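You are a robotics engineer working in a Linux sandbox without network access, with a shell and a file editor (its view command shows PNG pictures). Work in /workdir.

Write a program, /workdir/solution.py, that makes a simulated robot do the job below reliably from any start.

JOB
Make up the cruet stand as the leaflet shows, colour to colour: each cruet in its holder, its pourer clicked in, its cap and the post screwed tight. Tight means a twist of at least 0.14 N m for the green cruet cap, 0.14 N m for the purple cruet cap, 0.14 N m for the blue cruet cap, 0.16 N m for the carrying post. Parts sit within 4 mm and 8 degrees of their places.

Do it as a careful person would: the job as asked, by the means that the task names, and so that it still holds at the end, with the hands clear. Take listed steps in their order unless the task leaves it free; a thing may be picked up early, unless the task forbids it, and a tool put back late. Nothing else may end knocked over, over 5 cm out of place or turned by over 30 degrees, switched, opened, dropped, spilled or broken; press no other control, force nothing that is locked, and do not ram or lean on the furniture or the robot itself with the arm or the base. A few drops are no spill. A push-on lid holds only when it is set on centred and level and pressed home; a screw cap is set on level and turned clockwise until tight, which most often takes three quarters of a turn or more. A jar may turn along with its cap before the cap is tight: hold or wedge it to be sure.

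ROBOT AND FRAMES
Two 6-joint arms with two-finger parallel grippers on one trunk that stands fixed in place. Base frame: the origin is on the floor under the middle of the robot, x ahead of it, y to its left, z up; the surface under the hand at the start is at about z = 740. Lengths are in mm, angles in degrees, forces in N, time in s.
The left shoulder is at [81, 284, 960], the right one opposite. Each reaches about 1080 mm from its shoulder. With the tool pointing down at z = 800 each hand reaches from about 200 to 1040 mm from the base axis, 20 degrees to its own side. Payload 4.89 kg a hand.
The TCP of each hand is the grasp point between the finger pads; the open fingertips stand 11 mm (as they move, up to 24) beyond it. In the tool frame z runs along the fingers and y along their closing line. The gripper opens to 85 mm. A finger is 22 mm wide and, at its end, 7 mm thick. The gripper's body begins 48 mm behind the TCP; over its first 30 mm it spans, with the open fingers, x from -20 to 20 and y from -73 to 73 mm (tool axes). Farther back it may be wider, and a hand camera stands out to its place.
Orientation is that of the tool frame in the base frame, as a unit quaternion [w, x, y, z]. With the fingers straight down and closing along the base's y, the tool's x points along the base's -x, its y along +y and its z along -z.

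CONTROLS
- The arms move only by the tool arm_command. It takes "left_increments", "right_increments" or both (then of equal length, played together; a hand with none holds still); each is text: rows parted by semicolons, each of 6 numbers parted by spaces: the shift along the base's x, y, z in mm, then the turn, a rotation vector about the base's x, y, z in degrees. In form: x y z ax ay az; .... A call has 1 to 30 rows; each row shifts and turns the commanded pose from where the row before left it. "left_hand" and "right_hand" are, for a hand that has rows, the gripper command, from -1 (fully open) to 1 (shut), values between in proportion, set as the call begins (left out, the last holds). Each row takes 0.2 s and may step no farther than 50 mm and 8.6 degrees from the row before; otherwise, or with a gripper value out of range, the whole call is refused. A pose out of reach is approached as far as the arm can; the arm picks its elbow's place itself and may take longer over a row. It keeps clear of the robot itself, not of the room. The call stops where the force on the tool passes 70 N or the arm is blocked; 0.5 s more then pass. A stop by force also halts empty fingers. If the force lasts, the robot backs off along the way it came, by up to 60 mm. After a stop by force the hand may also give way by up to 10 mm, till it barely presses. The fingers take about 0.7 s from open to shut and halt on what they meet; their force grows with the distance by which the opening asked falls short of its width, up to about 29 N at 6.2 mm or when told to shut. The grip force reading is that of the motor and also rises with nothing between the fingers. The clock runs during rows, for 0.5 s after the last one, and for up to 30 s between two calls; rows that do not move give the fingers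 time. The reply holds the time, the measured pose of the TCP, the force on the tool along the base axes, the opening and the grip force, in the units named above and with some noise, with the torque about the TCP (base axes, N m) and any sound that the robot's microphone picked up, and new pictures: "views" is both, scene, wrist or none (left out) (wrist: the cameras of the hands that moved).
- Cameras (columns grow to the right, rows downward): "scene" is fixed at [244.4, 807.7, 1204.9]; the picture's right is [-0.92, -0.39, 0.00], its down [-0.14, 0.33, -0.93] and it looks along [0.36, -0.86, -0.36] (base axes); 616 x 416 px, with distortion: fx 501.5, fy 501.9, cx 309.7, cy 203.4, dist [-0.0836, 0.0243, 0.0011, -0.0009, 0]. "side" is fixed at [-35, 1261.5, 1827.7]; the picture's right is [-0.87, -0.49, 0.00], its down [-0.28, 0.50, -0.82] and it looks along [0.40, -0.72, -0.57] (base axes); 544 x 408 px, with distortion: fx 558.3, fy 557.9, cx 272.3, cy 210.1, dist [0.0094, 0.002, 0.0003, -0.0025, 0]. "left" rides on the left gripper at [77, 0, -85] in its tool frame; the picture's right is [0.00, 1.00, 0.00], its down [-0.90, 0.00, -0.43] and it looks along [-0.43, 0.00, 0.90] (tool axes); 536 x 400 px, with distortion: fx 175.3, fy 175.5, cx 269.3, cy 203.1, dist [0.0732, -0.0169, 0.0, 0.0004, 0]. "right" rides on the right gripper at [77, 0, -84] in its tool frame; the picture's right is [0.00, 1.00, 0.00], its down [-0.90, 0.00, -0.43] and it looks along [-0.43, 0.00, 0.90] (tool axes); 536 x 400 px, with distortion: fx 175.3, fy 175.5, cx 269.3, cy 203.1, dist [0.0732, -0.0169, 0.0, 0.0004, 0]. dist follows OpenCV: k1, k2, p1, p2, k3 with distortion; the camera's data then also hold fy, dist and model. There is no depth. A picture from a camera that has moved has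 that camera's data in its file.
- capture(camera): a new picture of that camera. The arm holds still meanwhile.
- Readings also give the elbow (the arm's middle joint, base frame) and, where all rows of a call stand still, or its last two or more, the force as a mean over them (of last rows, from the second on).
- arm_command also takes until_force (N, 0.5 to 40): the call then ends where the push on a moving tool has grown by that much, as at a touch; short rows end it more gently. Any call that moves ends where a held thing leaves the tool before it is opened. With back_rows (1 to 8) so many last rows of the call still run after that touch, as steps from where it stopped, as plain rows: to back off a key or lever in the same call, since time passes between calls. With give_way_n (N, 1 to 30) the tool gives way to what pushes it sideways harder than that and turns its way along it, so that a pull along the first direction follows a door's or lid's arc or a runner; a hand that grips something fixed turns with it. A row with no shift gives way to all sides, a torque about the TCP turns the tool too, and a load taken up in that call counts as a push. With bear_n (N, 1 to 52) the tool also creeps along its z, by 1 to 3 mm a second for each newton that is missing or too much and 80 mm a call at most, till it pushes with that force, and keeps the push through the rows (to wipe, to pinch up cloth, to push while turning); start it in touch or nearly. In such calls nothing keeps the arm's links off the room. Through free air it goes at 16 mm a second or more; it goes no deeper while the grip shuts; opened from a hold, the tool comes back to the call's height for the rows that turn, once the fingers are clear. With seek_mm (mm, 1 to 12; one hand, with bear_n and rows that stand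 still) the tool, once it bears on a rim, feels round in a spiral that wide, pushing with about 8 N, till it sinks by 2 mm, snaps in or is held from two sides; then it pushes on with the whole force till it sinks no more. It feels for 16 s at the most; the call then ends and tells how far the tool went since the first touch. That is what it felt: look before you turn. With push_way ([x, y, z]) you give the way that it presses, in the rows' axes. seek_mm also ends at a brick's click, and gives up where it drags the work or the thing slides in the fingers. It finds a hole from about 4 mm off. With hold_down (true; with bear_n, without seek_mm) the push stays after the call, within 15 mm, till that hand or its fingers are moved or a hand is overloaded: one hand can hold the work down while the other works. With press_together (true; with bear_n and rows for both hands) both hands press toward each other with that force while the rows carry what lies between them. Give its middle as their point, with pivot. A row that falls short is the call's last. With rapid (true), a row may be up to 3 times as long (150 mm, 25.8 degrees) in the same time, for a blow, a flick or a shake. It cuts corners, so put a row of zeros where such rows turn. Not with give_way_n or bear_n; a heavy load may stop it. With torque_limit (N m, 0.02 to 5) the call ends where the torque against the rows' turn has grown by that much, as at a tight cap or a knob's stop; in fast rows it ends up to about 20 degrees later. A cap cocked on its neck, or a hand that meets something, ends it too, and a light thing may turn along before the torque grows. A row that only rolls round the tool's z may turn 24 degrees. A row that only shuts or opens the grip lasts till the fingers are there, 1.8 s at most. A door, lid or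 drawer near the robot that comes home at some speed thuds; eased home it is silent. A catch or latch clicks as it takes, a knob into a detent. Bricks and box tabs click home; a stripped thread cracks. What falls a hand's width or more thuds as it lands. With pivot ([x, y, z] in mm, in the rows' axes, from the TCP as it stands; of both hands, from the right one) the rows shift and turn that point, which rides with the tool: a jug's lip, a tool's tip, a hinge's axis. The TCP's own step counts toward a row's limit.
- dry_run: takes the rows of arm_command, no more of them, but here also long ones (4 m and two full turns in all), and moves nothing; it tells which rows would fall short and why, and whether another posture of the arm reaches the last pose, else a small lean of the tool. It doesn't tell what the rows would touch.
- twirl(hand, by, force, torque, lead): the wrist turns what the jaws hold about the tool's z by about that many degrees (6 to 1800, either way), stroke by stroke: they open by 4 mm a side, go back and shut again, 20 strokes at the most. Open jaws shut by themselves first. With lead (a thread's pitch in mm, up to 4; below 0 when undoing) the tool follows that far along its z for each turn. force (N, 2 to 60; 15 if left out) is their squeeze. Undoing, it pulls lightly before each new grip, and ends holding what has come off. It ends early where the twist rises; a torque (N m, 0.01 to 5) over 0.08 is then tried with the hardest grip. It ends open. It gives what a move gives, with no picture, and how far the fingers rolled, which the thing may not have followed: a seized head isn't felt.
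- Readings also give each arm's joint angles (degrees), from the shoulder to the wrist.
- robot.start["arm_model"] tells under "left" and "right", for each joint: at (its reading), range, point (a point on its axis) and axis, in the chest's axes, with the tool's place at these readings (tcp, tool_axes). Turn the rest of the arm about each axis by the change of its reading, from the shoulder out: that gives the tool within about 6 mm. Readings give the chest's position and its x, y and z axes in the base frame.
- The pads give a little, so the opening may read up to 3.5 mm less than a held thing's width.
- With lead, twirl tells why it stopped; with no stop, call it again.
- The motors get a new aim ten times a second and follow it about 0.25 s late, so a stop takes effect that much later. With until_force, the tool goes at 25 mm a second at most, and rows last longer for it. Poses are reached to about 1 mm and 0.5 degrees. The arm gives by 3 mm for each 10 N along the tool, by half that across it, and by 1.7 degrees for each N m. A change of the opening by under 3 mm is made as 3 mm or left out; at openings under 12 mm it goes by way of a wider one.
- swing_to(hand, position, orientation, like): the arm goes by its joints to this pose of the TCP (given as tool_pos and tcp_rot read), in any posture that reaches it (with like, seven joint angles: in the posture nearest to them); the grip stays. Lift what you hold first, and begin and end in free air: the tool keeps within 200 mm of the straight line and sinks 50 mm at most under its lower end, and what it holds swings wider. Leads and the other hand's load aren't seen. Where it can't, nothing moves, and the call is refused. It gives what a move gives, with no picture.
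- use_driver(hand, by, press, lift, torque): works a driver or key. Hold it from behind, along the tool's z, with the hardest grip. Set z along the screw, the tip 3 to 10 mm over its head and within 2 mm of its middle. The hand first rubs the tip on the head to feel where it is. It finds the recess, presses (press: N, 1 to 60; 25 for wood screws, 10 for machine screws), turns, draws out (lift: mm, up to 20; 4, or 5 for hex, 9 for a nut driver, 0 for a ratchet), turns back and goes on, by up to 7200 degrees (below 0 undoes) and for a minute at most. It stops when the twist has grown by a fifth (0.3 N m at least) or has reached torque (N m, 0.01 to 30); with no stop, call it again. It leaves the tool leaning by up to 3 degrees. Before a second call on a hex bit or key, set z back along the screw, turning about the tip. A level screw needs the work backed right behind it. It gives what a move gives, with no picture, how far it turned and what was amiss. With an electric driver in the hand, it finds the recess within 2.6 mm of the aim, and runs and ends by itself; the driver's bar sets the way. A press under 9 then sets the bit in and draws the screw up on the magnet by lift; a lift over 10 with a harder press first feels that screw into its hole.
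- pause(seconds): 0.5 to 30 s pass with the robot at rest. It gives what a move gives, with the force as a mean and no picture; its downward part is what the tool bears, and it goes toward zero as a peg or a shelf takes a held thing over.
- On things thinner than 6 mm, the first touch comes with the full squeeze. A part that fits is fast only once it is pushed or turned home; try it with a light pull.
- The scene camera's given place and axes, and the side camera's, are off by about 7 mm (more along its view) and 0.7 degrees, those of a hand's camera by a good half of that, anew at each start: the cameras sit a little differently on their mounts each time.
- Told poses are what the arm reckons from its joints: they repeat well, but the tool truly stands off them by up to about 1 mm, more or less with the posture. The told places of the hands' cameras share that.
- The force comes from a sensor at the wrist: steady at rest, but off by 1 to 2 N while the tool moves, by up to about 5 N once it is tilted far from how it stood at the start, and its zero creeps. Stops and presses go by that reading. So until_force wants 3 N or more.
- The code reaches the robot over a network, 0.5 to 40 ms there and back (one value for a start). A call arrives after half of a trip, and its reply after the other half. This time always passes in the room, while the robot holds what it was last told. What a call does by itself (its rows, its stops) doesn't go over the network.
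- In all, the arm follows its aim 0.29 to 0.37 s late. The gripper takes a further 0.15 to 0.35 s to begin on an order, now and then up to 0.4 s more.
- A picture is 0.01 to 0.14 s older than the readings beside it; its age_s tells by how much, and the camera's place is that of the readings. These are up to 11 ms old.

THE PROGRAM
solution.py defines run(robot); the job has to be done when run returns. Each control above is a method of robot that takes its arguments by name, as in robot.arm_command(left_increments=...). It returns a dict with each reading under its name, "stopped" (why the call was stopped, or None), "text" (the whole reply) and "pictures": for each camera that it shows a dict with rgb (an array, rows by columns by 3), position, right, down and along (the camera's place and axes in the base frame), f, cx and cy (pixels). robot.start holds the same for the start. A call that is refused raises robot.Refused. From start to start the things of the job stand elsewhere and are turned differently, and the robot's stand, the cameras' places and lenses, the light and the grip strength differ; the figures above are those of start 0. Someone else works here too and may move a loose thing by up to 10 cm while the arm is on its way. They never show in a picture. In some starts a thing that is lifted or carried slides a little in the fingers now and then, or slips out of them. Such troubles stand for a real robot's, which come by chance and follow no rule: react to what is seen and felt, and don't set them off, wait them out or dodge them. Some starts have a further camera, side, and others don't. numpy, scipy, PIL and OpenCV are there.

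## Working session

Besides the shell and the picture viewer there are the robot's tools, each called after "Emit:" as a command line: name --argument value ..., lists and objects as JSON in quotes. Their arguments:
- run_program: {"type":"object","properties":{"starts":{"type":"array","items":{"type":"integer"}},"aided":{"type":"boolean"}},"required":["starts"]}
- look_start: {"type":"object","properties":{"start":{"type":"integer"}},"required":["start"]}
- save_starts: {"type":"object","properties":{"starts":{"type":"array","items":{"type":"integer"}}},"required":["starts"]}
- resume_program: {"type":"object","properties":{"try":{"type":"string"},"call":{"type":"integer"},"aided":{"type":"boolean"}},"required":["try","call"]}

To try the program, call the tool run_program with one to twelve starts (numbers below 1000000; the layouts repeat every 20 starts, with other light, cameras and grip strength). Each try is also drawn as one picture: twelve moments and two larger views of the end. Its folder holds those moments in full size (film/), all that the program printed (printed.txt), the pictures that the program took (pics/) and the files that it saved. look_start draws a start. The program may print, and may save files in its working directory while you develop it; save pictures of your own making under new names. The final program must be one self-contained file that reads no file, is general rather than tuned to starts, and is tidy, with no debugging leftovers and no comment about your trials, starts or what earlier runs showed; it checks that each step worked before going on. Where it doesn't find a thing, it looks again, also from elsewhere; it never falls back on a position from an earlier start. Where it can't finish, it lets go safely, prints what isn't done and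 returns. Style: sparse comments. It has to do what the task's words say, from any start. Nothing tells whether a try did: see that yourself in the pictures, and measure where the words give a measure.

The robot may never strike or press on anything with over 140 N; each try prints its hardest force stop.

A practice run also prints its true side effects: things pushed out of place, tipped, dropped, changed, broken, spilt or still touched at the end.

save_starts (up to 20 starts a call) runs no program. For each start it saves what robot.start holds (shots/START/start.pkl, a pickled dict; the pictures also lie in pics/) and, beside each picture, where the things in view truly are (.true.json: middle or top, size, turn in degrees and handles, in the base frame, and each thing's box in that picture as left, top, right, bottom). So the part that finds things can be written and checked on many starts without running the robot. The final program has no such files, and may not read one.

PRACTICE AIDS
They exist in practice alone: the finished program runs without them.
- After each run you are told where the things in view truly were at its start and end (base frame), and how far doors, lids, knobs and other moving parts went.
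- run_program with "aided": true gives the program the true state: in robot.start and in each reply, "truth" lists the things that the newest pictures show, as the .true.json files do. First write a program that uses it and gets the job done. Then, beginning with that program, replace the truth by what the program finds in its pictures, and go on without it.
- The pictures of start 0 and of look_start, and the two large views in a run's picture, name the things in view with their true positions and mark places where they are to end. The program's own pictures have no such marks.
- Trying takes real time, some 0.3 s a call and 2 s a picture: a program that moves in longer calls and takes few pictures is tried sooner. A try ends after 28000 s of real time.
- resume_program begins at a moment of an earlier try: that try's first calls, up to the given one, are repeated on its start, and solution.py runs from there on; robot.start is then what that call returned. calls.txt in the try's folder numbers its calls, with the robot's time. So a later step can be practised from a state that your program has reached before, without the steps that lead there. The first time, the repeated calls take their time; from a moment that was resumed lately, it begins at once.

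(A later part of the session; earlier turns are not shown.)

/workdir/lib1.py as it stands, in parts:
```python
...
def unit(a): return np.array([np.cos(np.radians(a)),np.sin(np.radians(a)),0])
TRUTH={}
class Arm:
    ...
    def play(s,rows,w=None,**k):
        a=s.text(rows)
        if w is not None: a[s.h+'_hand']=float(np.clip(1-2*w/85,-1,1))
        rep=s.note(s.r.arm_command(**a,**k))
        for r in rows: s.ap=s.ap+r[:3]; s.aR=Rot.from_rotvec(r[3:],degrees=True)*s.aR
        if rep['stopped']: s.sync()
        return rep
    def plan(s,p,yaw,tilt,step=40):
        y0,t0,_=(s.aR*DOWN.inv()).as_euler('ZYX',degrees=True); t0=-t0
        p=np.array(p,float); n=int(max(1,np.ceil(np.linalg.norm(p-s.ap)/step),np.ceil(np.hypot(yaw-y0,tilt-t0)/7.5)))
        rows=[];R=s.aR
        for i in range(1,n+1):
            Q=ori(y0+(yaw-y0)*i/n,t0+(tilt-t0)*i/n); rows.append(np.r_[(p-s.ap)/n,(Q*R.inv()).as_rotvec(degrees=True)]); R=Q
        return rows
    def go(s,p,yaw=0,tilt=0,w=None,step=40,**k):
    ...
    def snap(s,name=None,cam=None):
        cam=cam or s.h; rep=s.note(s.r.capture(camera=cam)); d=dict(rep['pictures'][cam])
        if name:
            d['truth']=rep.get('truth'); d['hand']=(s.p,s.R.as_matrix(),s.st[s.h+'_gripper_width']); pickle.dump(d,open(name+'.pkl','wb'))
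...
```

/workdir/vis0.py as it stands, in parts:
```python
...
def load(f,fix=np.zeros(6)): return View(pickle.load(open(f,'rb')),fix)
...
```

```bash
cd /workdir; cat m2.py m3.py e6.py mont.py show_truth.py; ls runs; nproc; free -g
```

```text
from vis1 import *
R='runs/003_start0/'; fL=np.load('fixL.npy'); fR=np.load('fixR.npy')
def side(n,fix,c,w,h,sc,off=0,yaw=None,step=10,R=R):
    v=load(R+n+'.pkl',fix); c=np.array(c,float)
    d=c-v.C; a=np.arctan2(d[1],d[0]) if yaw is None else np.radians(yaw)
    f=np.array([np.cos(a),np.sin(a),0]); ex=np.array([f[1],-f[0],0])
    return grid(np.clip(ortho(v,c-f*off,ex,[0,0,1],w,h,sc)*1.5,0,255).astype(np.uint8),w,h,sc,step)
if __name__=='__main__':
  tile([side('Lc2',fL,[569.5,268.6,804],70,130,7,22.5,9),side('Lc2',fL,[569.5,268.6,804],70,130,7,0,9),side('Lp2',fL,[655.5,389.5,844],60,220,4.1),side('G0',fL,[500.2,-99.3,1009.6],220,220,4.1,0,-90)],4,'v/a.png')
  tile([side('pourer2',fR,[555.5,-165,759],40,50,14,step=5,R='runs/002_start0/'),side('pourer2',fR,[650.5,-165,764],50,60,12,step=5,R='runs/002_start0/'),
     grid(np.clip(ortho(load(R+'Rb1.pkl',fR),[559.5,-314,751.5],rz(126)[:,0],rz(126)[:,1],40,40,14)*1.5,0,255).astype(np.uint8),40,40,14,5)],3,'v/b.png')
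from vis1 import *
np.set_printoptions(precision=2,suppress=True,linewidth=160)
R='runs/003_start0/'; fL=np.load('fixL.npy'); fR=np.load('fixR.npy')
vs=[prep(load(R+n+'.pkl',fL)) for n in 'Lc0 Lc1 Lc2 Lc3 Lc4 Lp0 Lp1 Lp2'.split()]
for v in vs:
    h,s,V=v.hsv[...,0],v.hsv[...,1],v.hsv[...,2]*255/v.g.mean()
    v.m['dark']=np.clip((0.75-V)/0.3,0,1)
    v.m['amber']=np.clip((s-0.42)/0.15,0,1)*(abs(h-38)<14)
    v.m['white']=np.clip((0.3-s)/0.15,0,1)*np.clip((V-0.3)/0.3,0,1)
    v.m['red']=np.clip((s-0.3)/0.2,0,1)*np.clip((22-abs((h-8+180)%360-180))/8,0,1)
def quad(x,w,z0,z1): return np.array([[x,-w,z0],[x,w,z0],[x,w,z1],[x,-w,z1]],float)
def fit2(model,x,views,reaches):
    for reach in reaches:
        S=[]
        for v in views:
            for gi,(c,parts) in enumerate(model(x,v)):
                if not parts: continue
                I,J,T,N=outline(parts,v); V=np.vstack(parts)
                uv=v.px(V[I]+(V[J]-V[I])*T[:,None]); off,ok=measure(v,v.m[c],uv,N,reach)
                S.append((v,gi,I[ok],J[ok],T[ok],N[ok],(uv+N*off[:,None])[ok]))
        x0=x.copy()
        def res(x):
            Vs={id(v):[np.vstack(p) if p else None for c,p in model(x,v,x0)] for v in views}
            return np.concatenate([np.sum((v.px(Vs[id(v)][g][I]+(Vs[id(v)][g][J]-Vs[id(v)][g][I])*T[:,None])-E)*N,1) for v,g,I,J,T,N,E in S]+[(x-x0)*.1])
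        r=least_squares(res,x,loss='cauchy',f_scale=reach/5); x=r.x
    return x,r.fun
def cruet(c,body):
  def m(x,v,x0=None):
    x0=x if x0 is None else x0
    X,Y,Z,yaw,hw,H,lw,z0,z1,z2,z3,ww,hc,rc,hl=x; T=lambda p,a=0:p@rz(yaw+a).T+[X,Y,Z]
    vis=[a for a in(0,90,180,270) if (lambda d:d@rz(x0[3]+a)[:,0]/np.linalg.norm(d))(v.C-(x0[:3]+rz(x0[3]+a)@[22,0,50]))>0.25]
    return [(body,[T(np.vstack([box(-hw,hw,-hw+2,hw-2,0,H),box(-hw+2,hw-2,-hw,hw,0,H)])),T(lathe((hw-1,H),(rc,hc)))]),(c,[T(quad(hl,lw,*z),a) for a in vis for z in((z0,z1),(z2,z3))]),('white',[T(quad(hl,ww,z1,z2),a) for a in vis])]
  return m
ims=[]
for c,body,p in(('green','dark',[569,269]),('purple','dark',[553,368]),('blue','amber',[668,286])):
    m=cruet(c,body); x,r=fit2(m,np.r_[p,744,9,22,81,19,28,36,61,69,17,95,13,22.3],vs,(4,3,2,2)); print(c,x,np.median(abs(r)))
    ims+=[draw(v,[g for g in m(x,v) if g[1]],5,8) for v in (vs[1],vs[3],vs[7])]
m=lambda x,v,x0=None:[('red',[lathe((x[3]-x[5],x[2]),(x[3],x[2]-x[5]),(x[3],x[2]-x[4]+x[6]),(x[3]-x[6],x[2]-x[4]))+[x[0],x[1],0]])]
x,r=fit2(m,np.r_[655,390,934,16,40,4,4.],vs[3:4]+vs[5:],(4,3,2,2)); print(x,np.median(abs(r)))
tile(ims[:3]+ims[6:],6,'v/a.png')
def state(A,n):
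    A.snap(); c,y,t=tr(n); return np.array(c),y,t
def take(A,n,dz,w,hi,yaw=0):
    c0=np.array(tr(n)[0])
    for k in range(3):
        c=np.array(tr(n)[0]); y=wrap(tr(n)[1],90) if 'cruet' in n and 'cap' not in n else 0
        A.go([*c[:2],hi],y,w=w); c1,_,_=state(A,n)
        if np.linalg.norm(c1-c)>3: print('MOVED at hover',n,c,c1,tr(n)); continue
        A.go([*c[:2],c[2]+dz],y); c1,_,_=state(A,n)
        if np.linalg.norm(c1-c)>3: print('MOVED at grasp',n,c,c1,tr(n)); A.go([*c[:2],hi],y); continue
        break
    A.grip(0); off=c-A.p; return y,off
def watch(A,n,off,tag):
    rep=A.last; txt=[l for l in rep['text'].split('\n') if l.startswith(('heard','stopped'))]
    c,y,t=state(A,n); d=c-A.p-off
    if np.linalg.norm(d)>1.8 or t>1 or txt: print('SLIP',n,tag,'t',rep['time_s'],'d',d.round(1),'yaw',y,'tilt',t,'at',c,'w',rep[A.h+'_gripper_width'],txt); A.snap('slip_%s_%s'%(n.replace(' ','_'),tag))
    return np.linalg.norm(d)<25
def carry(A,n,y,off,hi,q,y2,zend):
    p=A.p.copy()
    for tag,pp,yy in(('lift',[*p[:2],p[2]+30],y),('high',[*p[:2],hi],y),('mid',[*(p[:2]+q)/2,hi],y2),('over',[*q,hi],y2),('low',[*q,zend],y2)):
        A.go(pp,yy)
        if not watch(A,n,off,tag): A.go([*A.p[:2],hi],A.yaw(),w=60); return False
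    return True
def run(robot):
    L,R=Arm(robot,'left'),Arm(robot,'right'); T0=dict(TRUTH); print('grip')
    for c,n in(('green','light soy cruet'),('blue','vinegar cruet'),('purple','dark soy cruet')):
        y,off=take(L,n,22,66,980); q,a=holder(c)
        if carry(L,n,y,off,960,q,wrap(a,90),862):
            L.play([np.r_[0,0,-4,0,0,0]]*9,until_force=5); L.grip(60); L.go([*q,960],wrap(a,90))
    L.go([450,300,1050])
    for c in('green','purple'):
        n=c+' pourer'; y,off=take(R,n,20,45,940); q,a=holder(c)
        if carry(R,n,y,off,940,q,0,912):
            R.play([np.r_[0,0,-3,0,0,0]]*7,until_force=4); R.grip(45); R.go([*q,960])
    for c in('green','purple','blue'):
        n=c+' cruet cap'; y,off=take(R,n,20,52,960); q,a=holder(c)
        if carry(R,n,y,off,960,q,0,935):
            R.play([np.r_[0,0,-4,0,0,0]]*10,until_force=4); R.grip(52); R.go([*q,960])
    R.go([500,-250,1050])
    n='carrying post'; y,off=take(L,n,87,60,1020); q=np.array(tr('cruet stand')[0][:2])
    if carry(L,n,y,off,1090,q,0,965):
        L.play([np.r_[0,0,-3,0,0,0]]*9,until_force=4); L.grip(52); L.go([*q,1050])
    print('stand',T0['cruet stand']['centre'],tr('cruet stand'),'grip',L.st['time_s'])
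import sys,pickle,cv2,numpy as np
# mont.py out scale cols [crop=x0,y0,x1,y1] [rot] files
out=sys.argv[1]; sc=float(sys.argv[2]); cols=int(sys.argv[3]); crop=None; rot=False; ims=[]
for f in sys.argv[4:]:
    if f.startswith('crop='): crop=list(map(int,f[5:].split(','))); continue
    if f=='rot': rot=True; continue
    im=pickle.load(open(f,'rb'))['rgb'][:,:,::-1] if f.endswith('pkl') else cv2.imread(f)
    if crop: im=im[crop[1]:crop[3],crop[0]:crop[2]]
    if rot: im=im[::-1,::-1]
    im=cv2.resize(np.ascontiguousarray(im),None,fx=sc,fy=sc,interpolation=cv2.INTER_CUBIC)
    cv2.putText(im,f.split('/')[-1],(3,14),0,0.5,(0,255,255),1); ims.append(im)
H=max(i.shape[0] for i in ims); W=max(i.shape[1] for i in ims)
ims=[cv2.copyMakeBorder(i,0,H-i.shape[0],0,W-i.shape[1],0) for i in ims]
while len(ims)%cols: ims.append(ims[0]*0)
cv2.imwrite(out,np.vstack([np.hstack(ims[i:i+cols]) for i in range(0,len(ims),cols)]))
import json,pickle,glob,sys
for s in map(int,sys.argv[1:]):
    th={}
    for f in glob.glob(f'shots/{s}/pics/*.true.json'):
        for t in json.load(open(f))['things']: th[t['name']]=t
    st=pickle.load(open(f'shots/{s}/start.pkl','rb'))
    print('== start',s,st['left_tool_pos'],st['right_tool_pos'],st['chest position'],list(st['pictures']), st['pictures']['scene']['position'])
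    for n in sorted(th):
        t=th[n]; print('  ',n,[int(x) for x in t['centre']],[int(x) for x in t['size']],int(t['yaw']),t['tilt'],t['foot_top_z'][0], {k:v for k,v in t.items() if k not in('name','centre','size','yaw','tilt','foot_top_z','box')} or '')
002_start0
003_start0
004_start0
005_start0
006_start0
007_start0
008_start21
008_start22
008_start23
008_start24
008_start25
008_start26
008_start27
008_start28
2
               total        used        free      shared  buff/cache   available
Mem:               3           0           3           0           0           3
Swap:              0           0           0
```

View /workdir/start0/pics/000_scene.png

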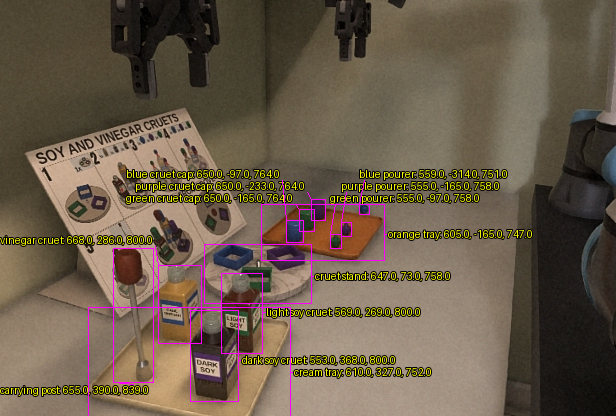

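```bash
cd /workdir; python mont.py v/b.png 1 3 runs/003_start0/Ls0.pkl runs/003_start0/Rs1.pkl runs/003_start0/Rp0.pkl runs/003_start0/Rb1.pkl runs/004_start0/pheld_green.pkl runs/004_start0/cheld_green.pkl 2>&1 | tail -2; ls runs/004_start0 runs/007_start0; python show_truth.py 0 4 | cut -c1-220; cat runs/008_start24/printed.txt | head -80
```

```text
runs/004_start0:
calls.txt
cdone_green.pkl
cheld_green.pkl
cin_green.pkl
cover_green.pkl
cpre_green.pkl
done_cruets.pkl
film
film.png
held_blue.pkl
held_green.pkl
held_purple.pkl
over_blue.pkl
over_green.pkl
over_purple.pkl
pdone_green.pkl
pdone_purple.pkl
pheld_green.pkl
pheld_purple.pkl
pics
pin_green.pkl
pin_purple.pkl
pover_green.pkl
pover_purple.pkl
ppre_green.pkl
ppre_purple.pkl
pre_blue.pkl
pre_green.pkl
pre_purple.pkl
printed.txt
solution.py

runs/007_start0:
calls.txt
capon_blue.pkl
capon_green.pkl
capon_purple.pkl
clicked_blue.pkl
clicked_green.pkl
clicked_purple.pkl
film
film.png
lie0.pkl
lie1.pkl
lie2.pkl
lie3.pkl
lie3s.pkl
lie4.pkl
lie5.pkl
pics
post0.pkl
post1.pkl
post2.pkl
post3.pkl
post4.pkl
printed.txt
rest_blue.pkl
rest_green.pkl
rest_purple.pkl
solution.py
== start 0 [580.7, 366.2, 1138.9] [544.4, -134.2, 1136.8] [0.0, 0.2, 959.9] ['scene', 'right', 'left', 'side'] [ 244.4  807.7 1204.9]
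   blue cruet cap [650, -97, 764] [34, 34, 40] 90 0 744.0 
   blue pourer [559, -314, 751] [23, 23, 29] 126 90 740.0 
   carrying post [655, 390, 839] [32, 32, 190] 99 0 744.0 
   cream tray [610, 327, 752] [220, 220, 24] -81 0 740.0 
   cruet stand [647, 73, 758] [200, 200, 36] -96 0 740.0 
   dark soy cruet [553, 368, 800] [45, 45, 113] -81 0 744.0 
   green cruet cap [650, -165, 764] [34, 34, 40] 90 0 744.0 
   green pourer [555, -97, 758] [23, 23, 29] 90 0 744.0 
   light soy cruet [569, 269, 800] [45, 45, 113] -81 0 744.0 
   orange tray [605, -165, 747] [220, 220, 14] -90 0 740.0 
   purple cruet cap [650, -233, 764] [34, 34, 40] 90 0 744.0 
   purple pourer [555, -165, 758] [23, 23, 29] 90 0 744.0 
   vinegar cruet [668, 286, 800] [45, 45, 113] -81 0 744.0 
== start 4 [505.5, 242.4, 1129.3] [513.9, -223.5, 1056.0] [-0.1, 0.1, 960.0] ['scene', 'right', 'left', 'side'] [ 351.7  806.7 1121.5]
   blue cruet cap [812, -192, 764] [34, 34, 40] 88 0 744.0 
   blue pourer [501, -296, 751] [23, 23, 29] 158 90 740.0 
   carrying post [828, 288, 839] [32, 32, 190] 89 0 744.0 
   cruet stand [783, -14, 758] [200, 200, 36] -101 0 740.0 
   dark soy cruet [723, 286, 800] [45, 45, 113] -91 0 744.0 
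   green cruet cap [810, -260, 764] [34, 34, 40] 88 0 744.0 
   green pourer [717, -189, 758] [23, 23, 29] 88 0 744.0 
   light soy cruet [720, 186, 800] [45, 45, 113] -91 0 744.0 
   orange tray [765, -259, 747] [220, 220, 14] -92 0 740.0 
   purple cruet cap [808, -328, 764] [34, 34, 40] 88 0 744.0 
   purple pourer [715, -257, 758] [23, 23, 29] 88 0 744.0 
   vinegar cruet [820, 184, 800] [45, 45, 113] -91 0 744.0 
grip
  off by [-1.9  9.3 -0.5]
  off by [-2.5  8.  -0.5]
  off by [-2.1  6.1 -0.4]
  off by [ -1.6   1.1 -18.8]
  off by [-2.8  0.7 -9.8]
  off by [-3.4  1.6 -6.9]
SLIP green pourer low t 72.8 d [ 1.4 -1.2  0.6] yaw 88.0 tilt 0 at [765.  40. 892.] w 22.7 []
MOVED at grasp purple pourer [ 715. -257.  758.] [ 767. -267.  758.] ([767.0, -267.0, 758.0], 85.0, 0)
  off by [-0.8 -1.1 -0.9]
  off by [-2.6  1.1 -1.5]
  off by [-2.6  0.9 -1.3]
  off by [-2.6  0.9 -1.4]
stand [783.0, -14.0, 758.0] ([783.0, -14.0, 758.0], -101.0, 0) grip 177.5
```

View /workdir/v/a.png

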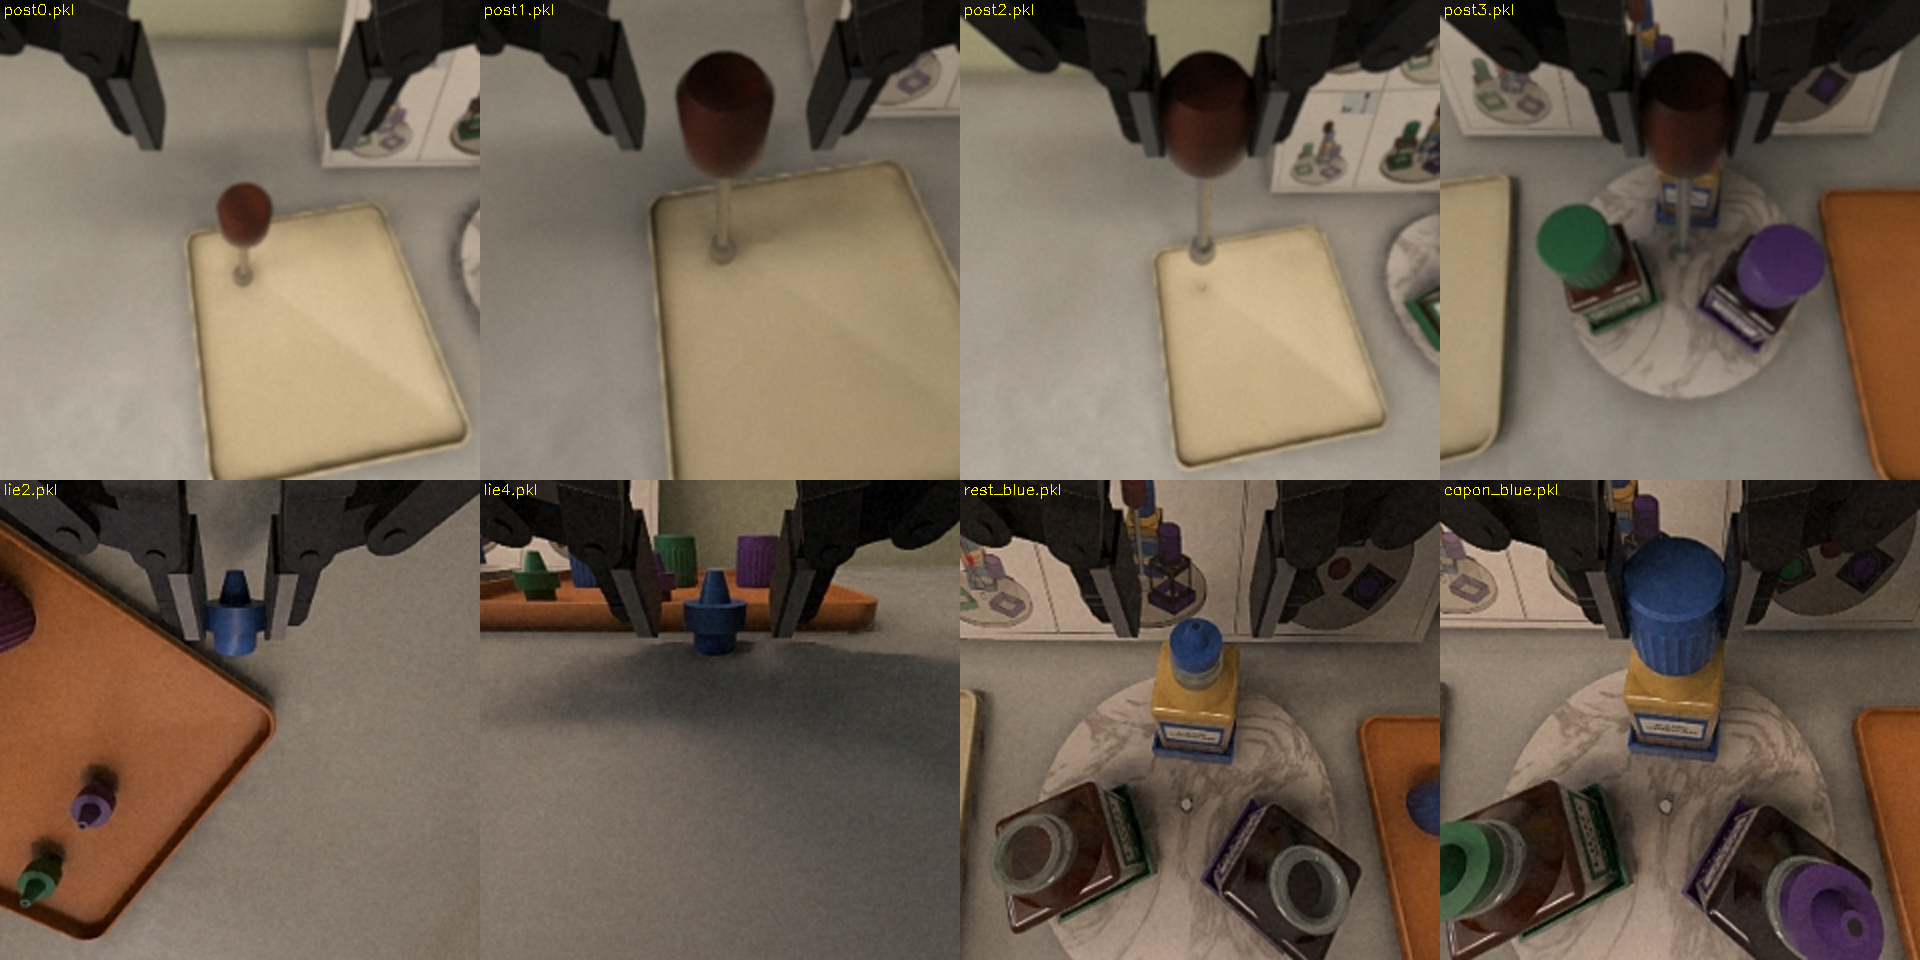

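```bash
cd /workdir; ls runs/008_start24; cut -c1-260 runs/008_start24/calls.txt | head -120
```

```text
calls.txt
film
film.png
pics
printed.txt
slip_green_pourer_low.pkl
solution.py
1 1.9 s arm_command
2 1.9 s capture
3 3.4 s arm_command
4 3.4 s capture
5 5.7 s arm_command
6 6.6 s arm_command
7 6.6 s capture
8 7.9 s arm_command
9 7.9 s capture
10 9.2 s arm_command
11 9.2 s capture
12 11.2 s arm_command
13 11.2 s capture
14 13.4 s arm_command
15 13.4 s capture
16 15.8 s arm_command
17 17.1 s arm_command
18 18.6 s arm_command
19 20.3 s arm_command
20 20.3 s capture
21 21.8 s arm_command
22 21.8 s capture
23 23.8 s arm_command
24 24.6 s arm_command
25 24.6 s capture
26 25.9 s arm_command
27 26.0 s capture
28 27.4 s arm_command
29 27.4 s capture
30 28.7 s arm_command
31 29.6 s arm_command
32 30.5 s arm_command
33 30.5 s capture
34 31.8 s arm_command
35 31.8 s capture
36 34.2 s arm_command
37 35.5 s arm_command
38 37.0 s arm_command
39 37.8 s arm_command
40 38.7 s arm_command
41 41.3 s arm_command
42 41.3 s capture
43 42.8 s arm_command
44 42.8 s capture
45 44.7 s arm_command
46 45.6 s arm_command
47 45.6 s capture
48 46.9 s arm_command
49 46.9 s capture
50 48.8 s arm_command
51 48.8 s capture
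52 50.5 s arm_command
53 50.5 s capture
54 51.8 s arm_command
55 51.9 s capture
56 54.3 s arm_command
57 55.8 s arm_command
58 57.2 s arm_command
59 60.3 s arm_command
60 62.5 s arm_command
61 62.6 s capture
62 64.3 s arm_command
63 64.3 s capture
64 65.8 s arm_command
65 66.8 s arm_command
66 66.8 s capture
67 68.3 s arm_command
68 68.3 s capture
69 69.7 s arm_command
70 69.8 s capture
71 71.9 s arm_command
72 72.0 s capture
73 72.8 s arm_command
74 72.9 s capture
75 72.9 s capture
76 75.0 s arm_command
77 77.3 s arm_command
78 78.4 s arm_command
79 80.6 s arm_command
80 80.7 s capture
81 82.3 s arm_command
82 82.4 s capture
83 84.1 s arm_command
84 85.1 s arm_command
85 85.2 s capture
86 86.8 s arm_command
87 86.9 s capture
88 88.1 s arm_command
89 89.0 s arm_command
90 89.0 s capture
91 90.5 s arm_command
92 90.5 s capture
93 91.8 s arm_command
94 91.8 s capture
95 93.3 s arm_command
96 93.3 s capture
97 94.2 s arm_command
98 94.2 s capture
99 96.3 s arm_command
100 97.8 s arm_command
101 98.9 s arm_command
102 100.8 s arm_command
103 100.8 s capture
104 102.5 s arm_command
105 102.5 s capture
106 104.6 s arm_command
107 105.5 s arm_command
108 105.5 s capture
109 107.0 s arm_command
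110 107.0 s capture
111 108.5 s arm_command
112 108.5 s capture
113 110.1 s arm_command
114 110.2 s capture
115 111.0 s arm_command
116 111.1 s capture
117 113.8 s arm_command
118 115.1 s arm_command
119 116.1 s arm_command
120 118.8 s arm_command
```

View /workdir/runs/008_start24/film.png

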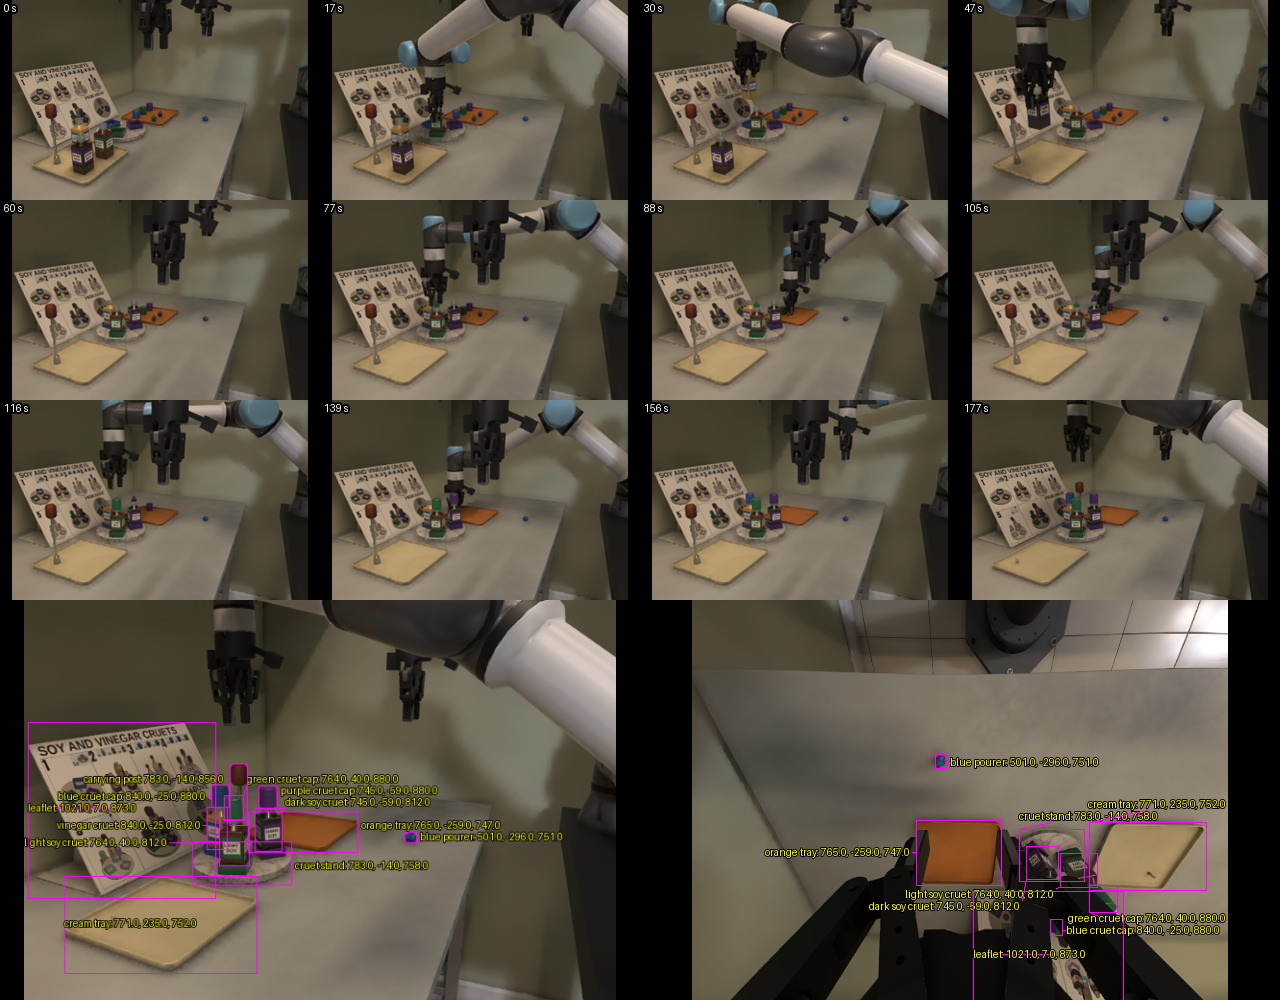

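```bash
cd /workdir; cat > reach.py <<'E'
import pickle,json,glob,numpy as np
np.set_printoptions(precision=1,suppress=True,linewidth=170)
st=pickle.load(open('shots/0/start.pkl','rb'))
print(st.keys())
for h in('left','right'):
    m=st['arm_model'][h]
    print(h,m if not isinstance(m,dict) else {k:v for k,v in m.items() if k!='joints'})
    for j in m['joints']: print('  ',j)
def truth(s):
    th={}
    for f in glob.glob(f'shots/{s}/pics/*.true.json'):
        for t in json.load(open(f))['things']: th[t['name']]=t
    return th
for s in range(20):
    T=truth(s); c=np.array(T['cruet stand']['centre'][:2]); y=T['cruet stand']['yaw']
    H=[c+58*np.array([np.cos(np.radians(y+90+a)),np.sin(np.radians(y+90+a))]) for a in(0,120,240)]
    dl=lambda p:np.linalg.norm(np.array(p[:2])-[81,284]); dr=lambda p:np.linalg.norm(np.array(p[:2])-[81,-284])
    print(s,c,'L holders',np.array([dl(p) for p in H]),'R',np.array([dr(p) for p in H]),'stand L %.0f'%dl(c),'post L %.0f'%dl(T['carrying post']['centre']),'cruets',np.array([dl(t['centre']) for n,t in T.items() if n.endswith('cruet')]),'caps',max(dr(t['centre']) for n,t in T.items() if n.endswith('cap')).round())
E
python reach.py
```

```text
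dict_keys(['stopped', 'text', 'time_s', 'left_tool_pos', 'left_tcp_rot', 'left_force', 'left_moment', 'left_gripper_width', 'left_grip_force', 'left_joint angles', 'left_elbow', 'right_tool_pos', 'right_tcp_rot', 'right_force', 'right_moment', 'right_gripper_width', 'right_grip_force', 'right_joint angles', 'right_elbow', 'chest position', 'chest axes', 'pictures', 'arm_model'])
left {'at': [-8.94, 1.89, 0.0, 88.66, 90.55, 90.0, -8.94], 'range': [[-170.0, 170.0], [-95.0, 112.0], [0.0, 0.0], [2.0, 164.0], [-66.0, 273.0], [-170.0, 170.0], [-175.0, 175.0]], 'point': [[60.0, 420.0, 0.0], [81.5, 283.7, 0.0], [81.5, 283.7, 0.0], [75.0, 415.3, 424.8], [462.2, 476.2, 421.0], [481.9, 350.8, 421.0], [580.7, 366.3, 320.9]], 'axis': [[0.0, 0.0, -1.0], [-0.1555, 0.9878, 0.0], [0.0, 0.0, 0.0], [-0.1555, 0.9878, 0.0], [0.1555, -0.9878, 0.0], [0.9878, 0.1555, -0.0001], [0.0001, 0.0, 1.0]], 'slides': [False, False, False, False, False, False, False], 'tcp': [580.7, 366.3, 178.9], 'tool_axes': [[-1.0, -0.0001, 0.0001], [-0.0001, 1.0, 0.0], [-0.0001, 0.0, -1.0]]}Traceback (most recent call last):
  File "/workdir/reach.py", line 8, in <module>
    for j in m['joints']: print('  ',j)
             ~^^^^^^^^^^
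KeyError: 'joints'
```

```bash
cd /workdir; sed -i "/for j in m/d" reach.py; python reach.py | tail -21
```

```text
right {'at': [16.74, 7.32, 0.0, 83.1, 90.46, 89.97, 16.8], 'range': [[-170.0, 170.0], [-95.0, 112.0], [0.0, 0.0], [2.0, 164.0], [-66.0, 273.0], [-170.0, 170.0], [-175.0, 175.0]], 'point': [[60.0, -420.0, 0.0], [20.3, -287.9, 0.0], [20.3, -287.9, 0.0], [109.8, -397.7, 421.5], [485.2, -284.8, 418.7], [448.6, -163.2, 418.7], [544.4, -134.3, 318.7]], 'axis': [[0.0, 0.0, 1.0], [-0.288, 0.9576, 0.0], [0.0, 0.0, 0.0], [-0.288, 0.9576, 0.0], [0.288, -0.9576, 0.0], [-0.9576, -0.288, -0.0006], [0.0005, 0.0007, -1.0]], 'slides': [False, False, False, False, False, False, False], 'tcp': [544.5, -134.2, 176.7], 'tool_axes': [[-1.0, 0.001, -0.0005], [0.001, 1.0, 0.0007], [0.0005, 0.0007, -1.0]]}
0 [647.  73.] L holders [660.4 565.  591.1] R [715.6 679.9 615.7] stand L 604 post L 584 cruets [488.2 479.4 587. ] caps 599.0
1 [619. -10.] L holders [664.6 564.4 614.5] R [656.  603.5 556. ] stand L 613 post L 657 cruets [527.8 556.6 625.7] caps 625.0
2 [606. -52.] L holders [572.1 672.5 629.4] R [524.5 577.1 624.8] stand L 623 post L 631 cruets [544.8 526.3 641.5] caps 639.0
3 [602. -11.] L holders [653.4 555.2 591.9] R [635.7 597.7 535.4] stand L 599 post L 576 cruets [485.6 472.  583.1] caps 580.0
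4 [783. -14.] L holders [819.5 725.1 746.8] R [801.9 756.4 701.4] stand L 763 post L 747 cruets [646.5 642.  745.7] caps 737.0
5 [732. -33.] L holders [777.  677.4 721.3] R [751.8 692.1 652.9] stand L 724 post L 767 cruets [657.1 662.6 756.5] caps 724.0
6 [651.  19.] L holders [682.  582.7 625.1] R [696.8 647.1 596.6] stand L 629 post L 587 cruets [471.  483.1 571.3] caps 603.0
7 [599. -62.] L holders [671.4 571.  630.4] R [617.7 558.7 519. ] stand L 623 post L 580 cruets [496.4 475.8 592.8] caps 587.0
8 [741. -61.] L holders [800.7 704.5 732.5] R [747.1 699.7 646.7] stand L 745 post L 696 cruets [597.7 591.1 697. ] caps 676.0
9 [ 642. -114.] L holders [659.5 662.  745.8] R [609.3 529.  624.4] stand L 688 post L 703 cruets [626.2 600.6 721.3] caps 685.0
10 [702. -57.] L holders [763.  664.5 701.5] R [712.9 661.8 612.7] stand L 708 post L 680 cruets [593.  576.1 690.3] caps 683.0
11 [679. -79.] L holders [748.7 648.3 705.2] R [687.9 621.6 591.1] stand L 700 post L 641 cruets [553.2 536.2 650.5] caps 627.0
12 [631. -10.] L holders [677.4 578.3 619.4] R [664.6 618.7 564.2] stand L 624 post L 575 cruets [482.4 470.  580.5] caps 586.0
13 [741. -54.] L holders [792.7 692.4 742.9] R [754.5 688.4 657.5] stand L 742 post L 748 cruets [644.9 643.1 744.3] caps 726.0
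14 [705.  36.] L holders [642.  646.9 729.4] R [719.6 645.1 742.6] stand L 671 post L 736 cruets [628.1 630.9 727.9] caps 732.0
15 [581.   2.] L holders [625.2 524.9 576.4] R [627.  578.7 526.7] stand L 574 post L 593 cruets [491.1 488.3 590.4] caps 584.0
16 [689. -13.] L holders [620.3 717.5 695.8] R [620.3 661.1 719.4] stand L 677 post L 729 cruets [631.8 624.  730.7] caps 752.0
17 [676.  26.] L holders [701.3 601.7 646.5] R [723.7 668.9 624. ] stand L 649 post L 628 cruets [527.8 523.1 627. ] caps 632.0
18 [638.  48.] L holders [656.7 556.6 605.7] R [701.1 646.8 601.4] stand L 605 post L 593 cruets [476.6 489.9 576.9] caps 585.0
19 [632. -66.] L holders [610.6 643.6 708. ] R [601.  540.3 640.6] stand L 653 post L 647 cruets [538.3 542.4 637.9] caps 627.0
```

```bash
cd /workdir; cat > e7.py <<'E'
def shot(A,name):
    A.snap(name)
def at(A,p,yaw,tilt,name,w=None):
    rows=A.plan(p,yaw,tilt,45)+[Z]
    for i in range(0,len(rows),30): A.play(rows[i:i+30],w)
    if np.linalg.norm(A.p-p)>2 or A.last['stopped']: print(name,'off',(A.p-p).round(1),A.last['stopped'])
    A.snap(name)
def run(robot):
    L,R=Arm(robot,'left'),Arm(robot,'right')
    for A in(L,R):
        d=dict(robot.start['pictures'][A.h]); d['truth']=robot.start['truth']; d['hand']=(A.p,A.R.as_matrix(),85); pickle.dump(d,open(A.h[0]+'_start.pkl','wb'))
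    for A,s in((L,1),(R,-1)): at(A,np.array([500,s*260,1060.]),0,15,A.h[0]+'_over')
    S=np.r_[TRUTH['cruet stand']['centre'][:2],0]
    for A,s in((L,1),(R,-1)):
        h=A.h[0]
        at(A,S+[-40,s*150,1000],0,10,h+'_side')
        for i,(d,yaw,tilt,z) in enumerate(((0,0,0,990),(20,-75*s,0,890),(20,75*s,0,890),(-70,0,25,880))):
            at(A,S+d*unit(yaw)+[0,0,z],yaw,tilt,h+'_cal%d'%i)
        A.go([*A.p[:2],990],0,0)
        for n,z in((('carrying post',985),('vinegar cruet',910),('light soy cruet',910),('dark soy cruet',910)) if s>0 else (('blue pourer',830),('purple pourer',830),('green cruet cap',835))):
            p=np.r_[TRUTH[n]['centre'][:2],z]; k=n.replace(' ','')
            A.go([*A.p[:2],max(A.p[2],z)]); A.go([p[0],p[1]-s*50,A.p[2]])
            at(A,p+[0,-s*50,0],0,0,h+'_'+k+'0',w=60); at(A,p,0,0,h+'_'+k+'1')
        A.go([*A.p[:2],990]); A.go([450,s*330,1050],w=85)
E
cat lib1.py e7.py > solution.py
```

```text
(no output)
```

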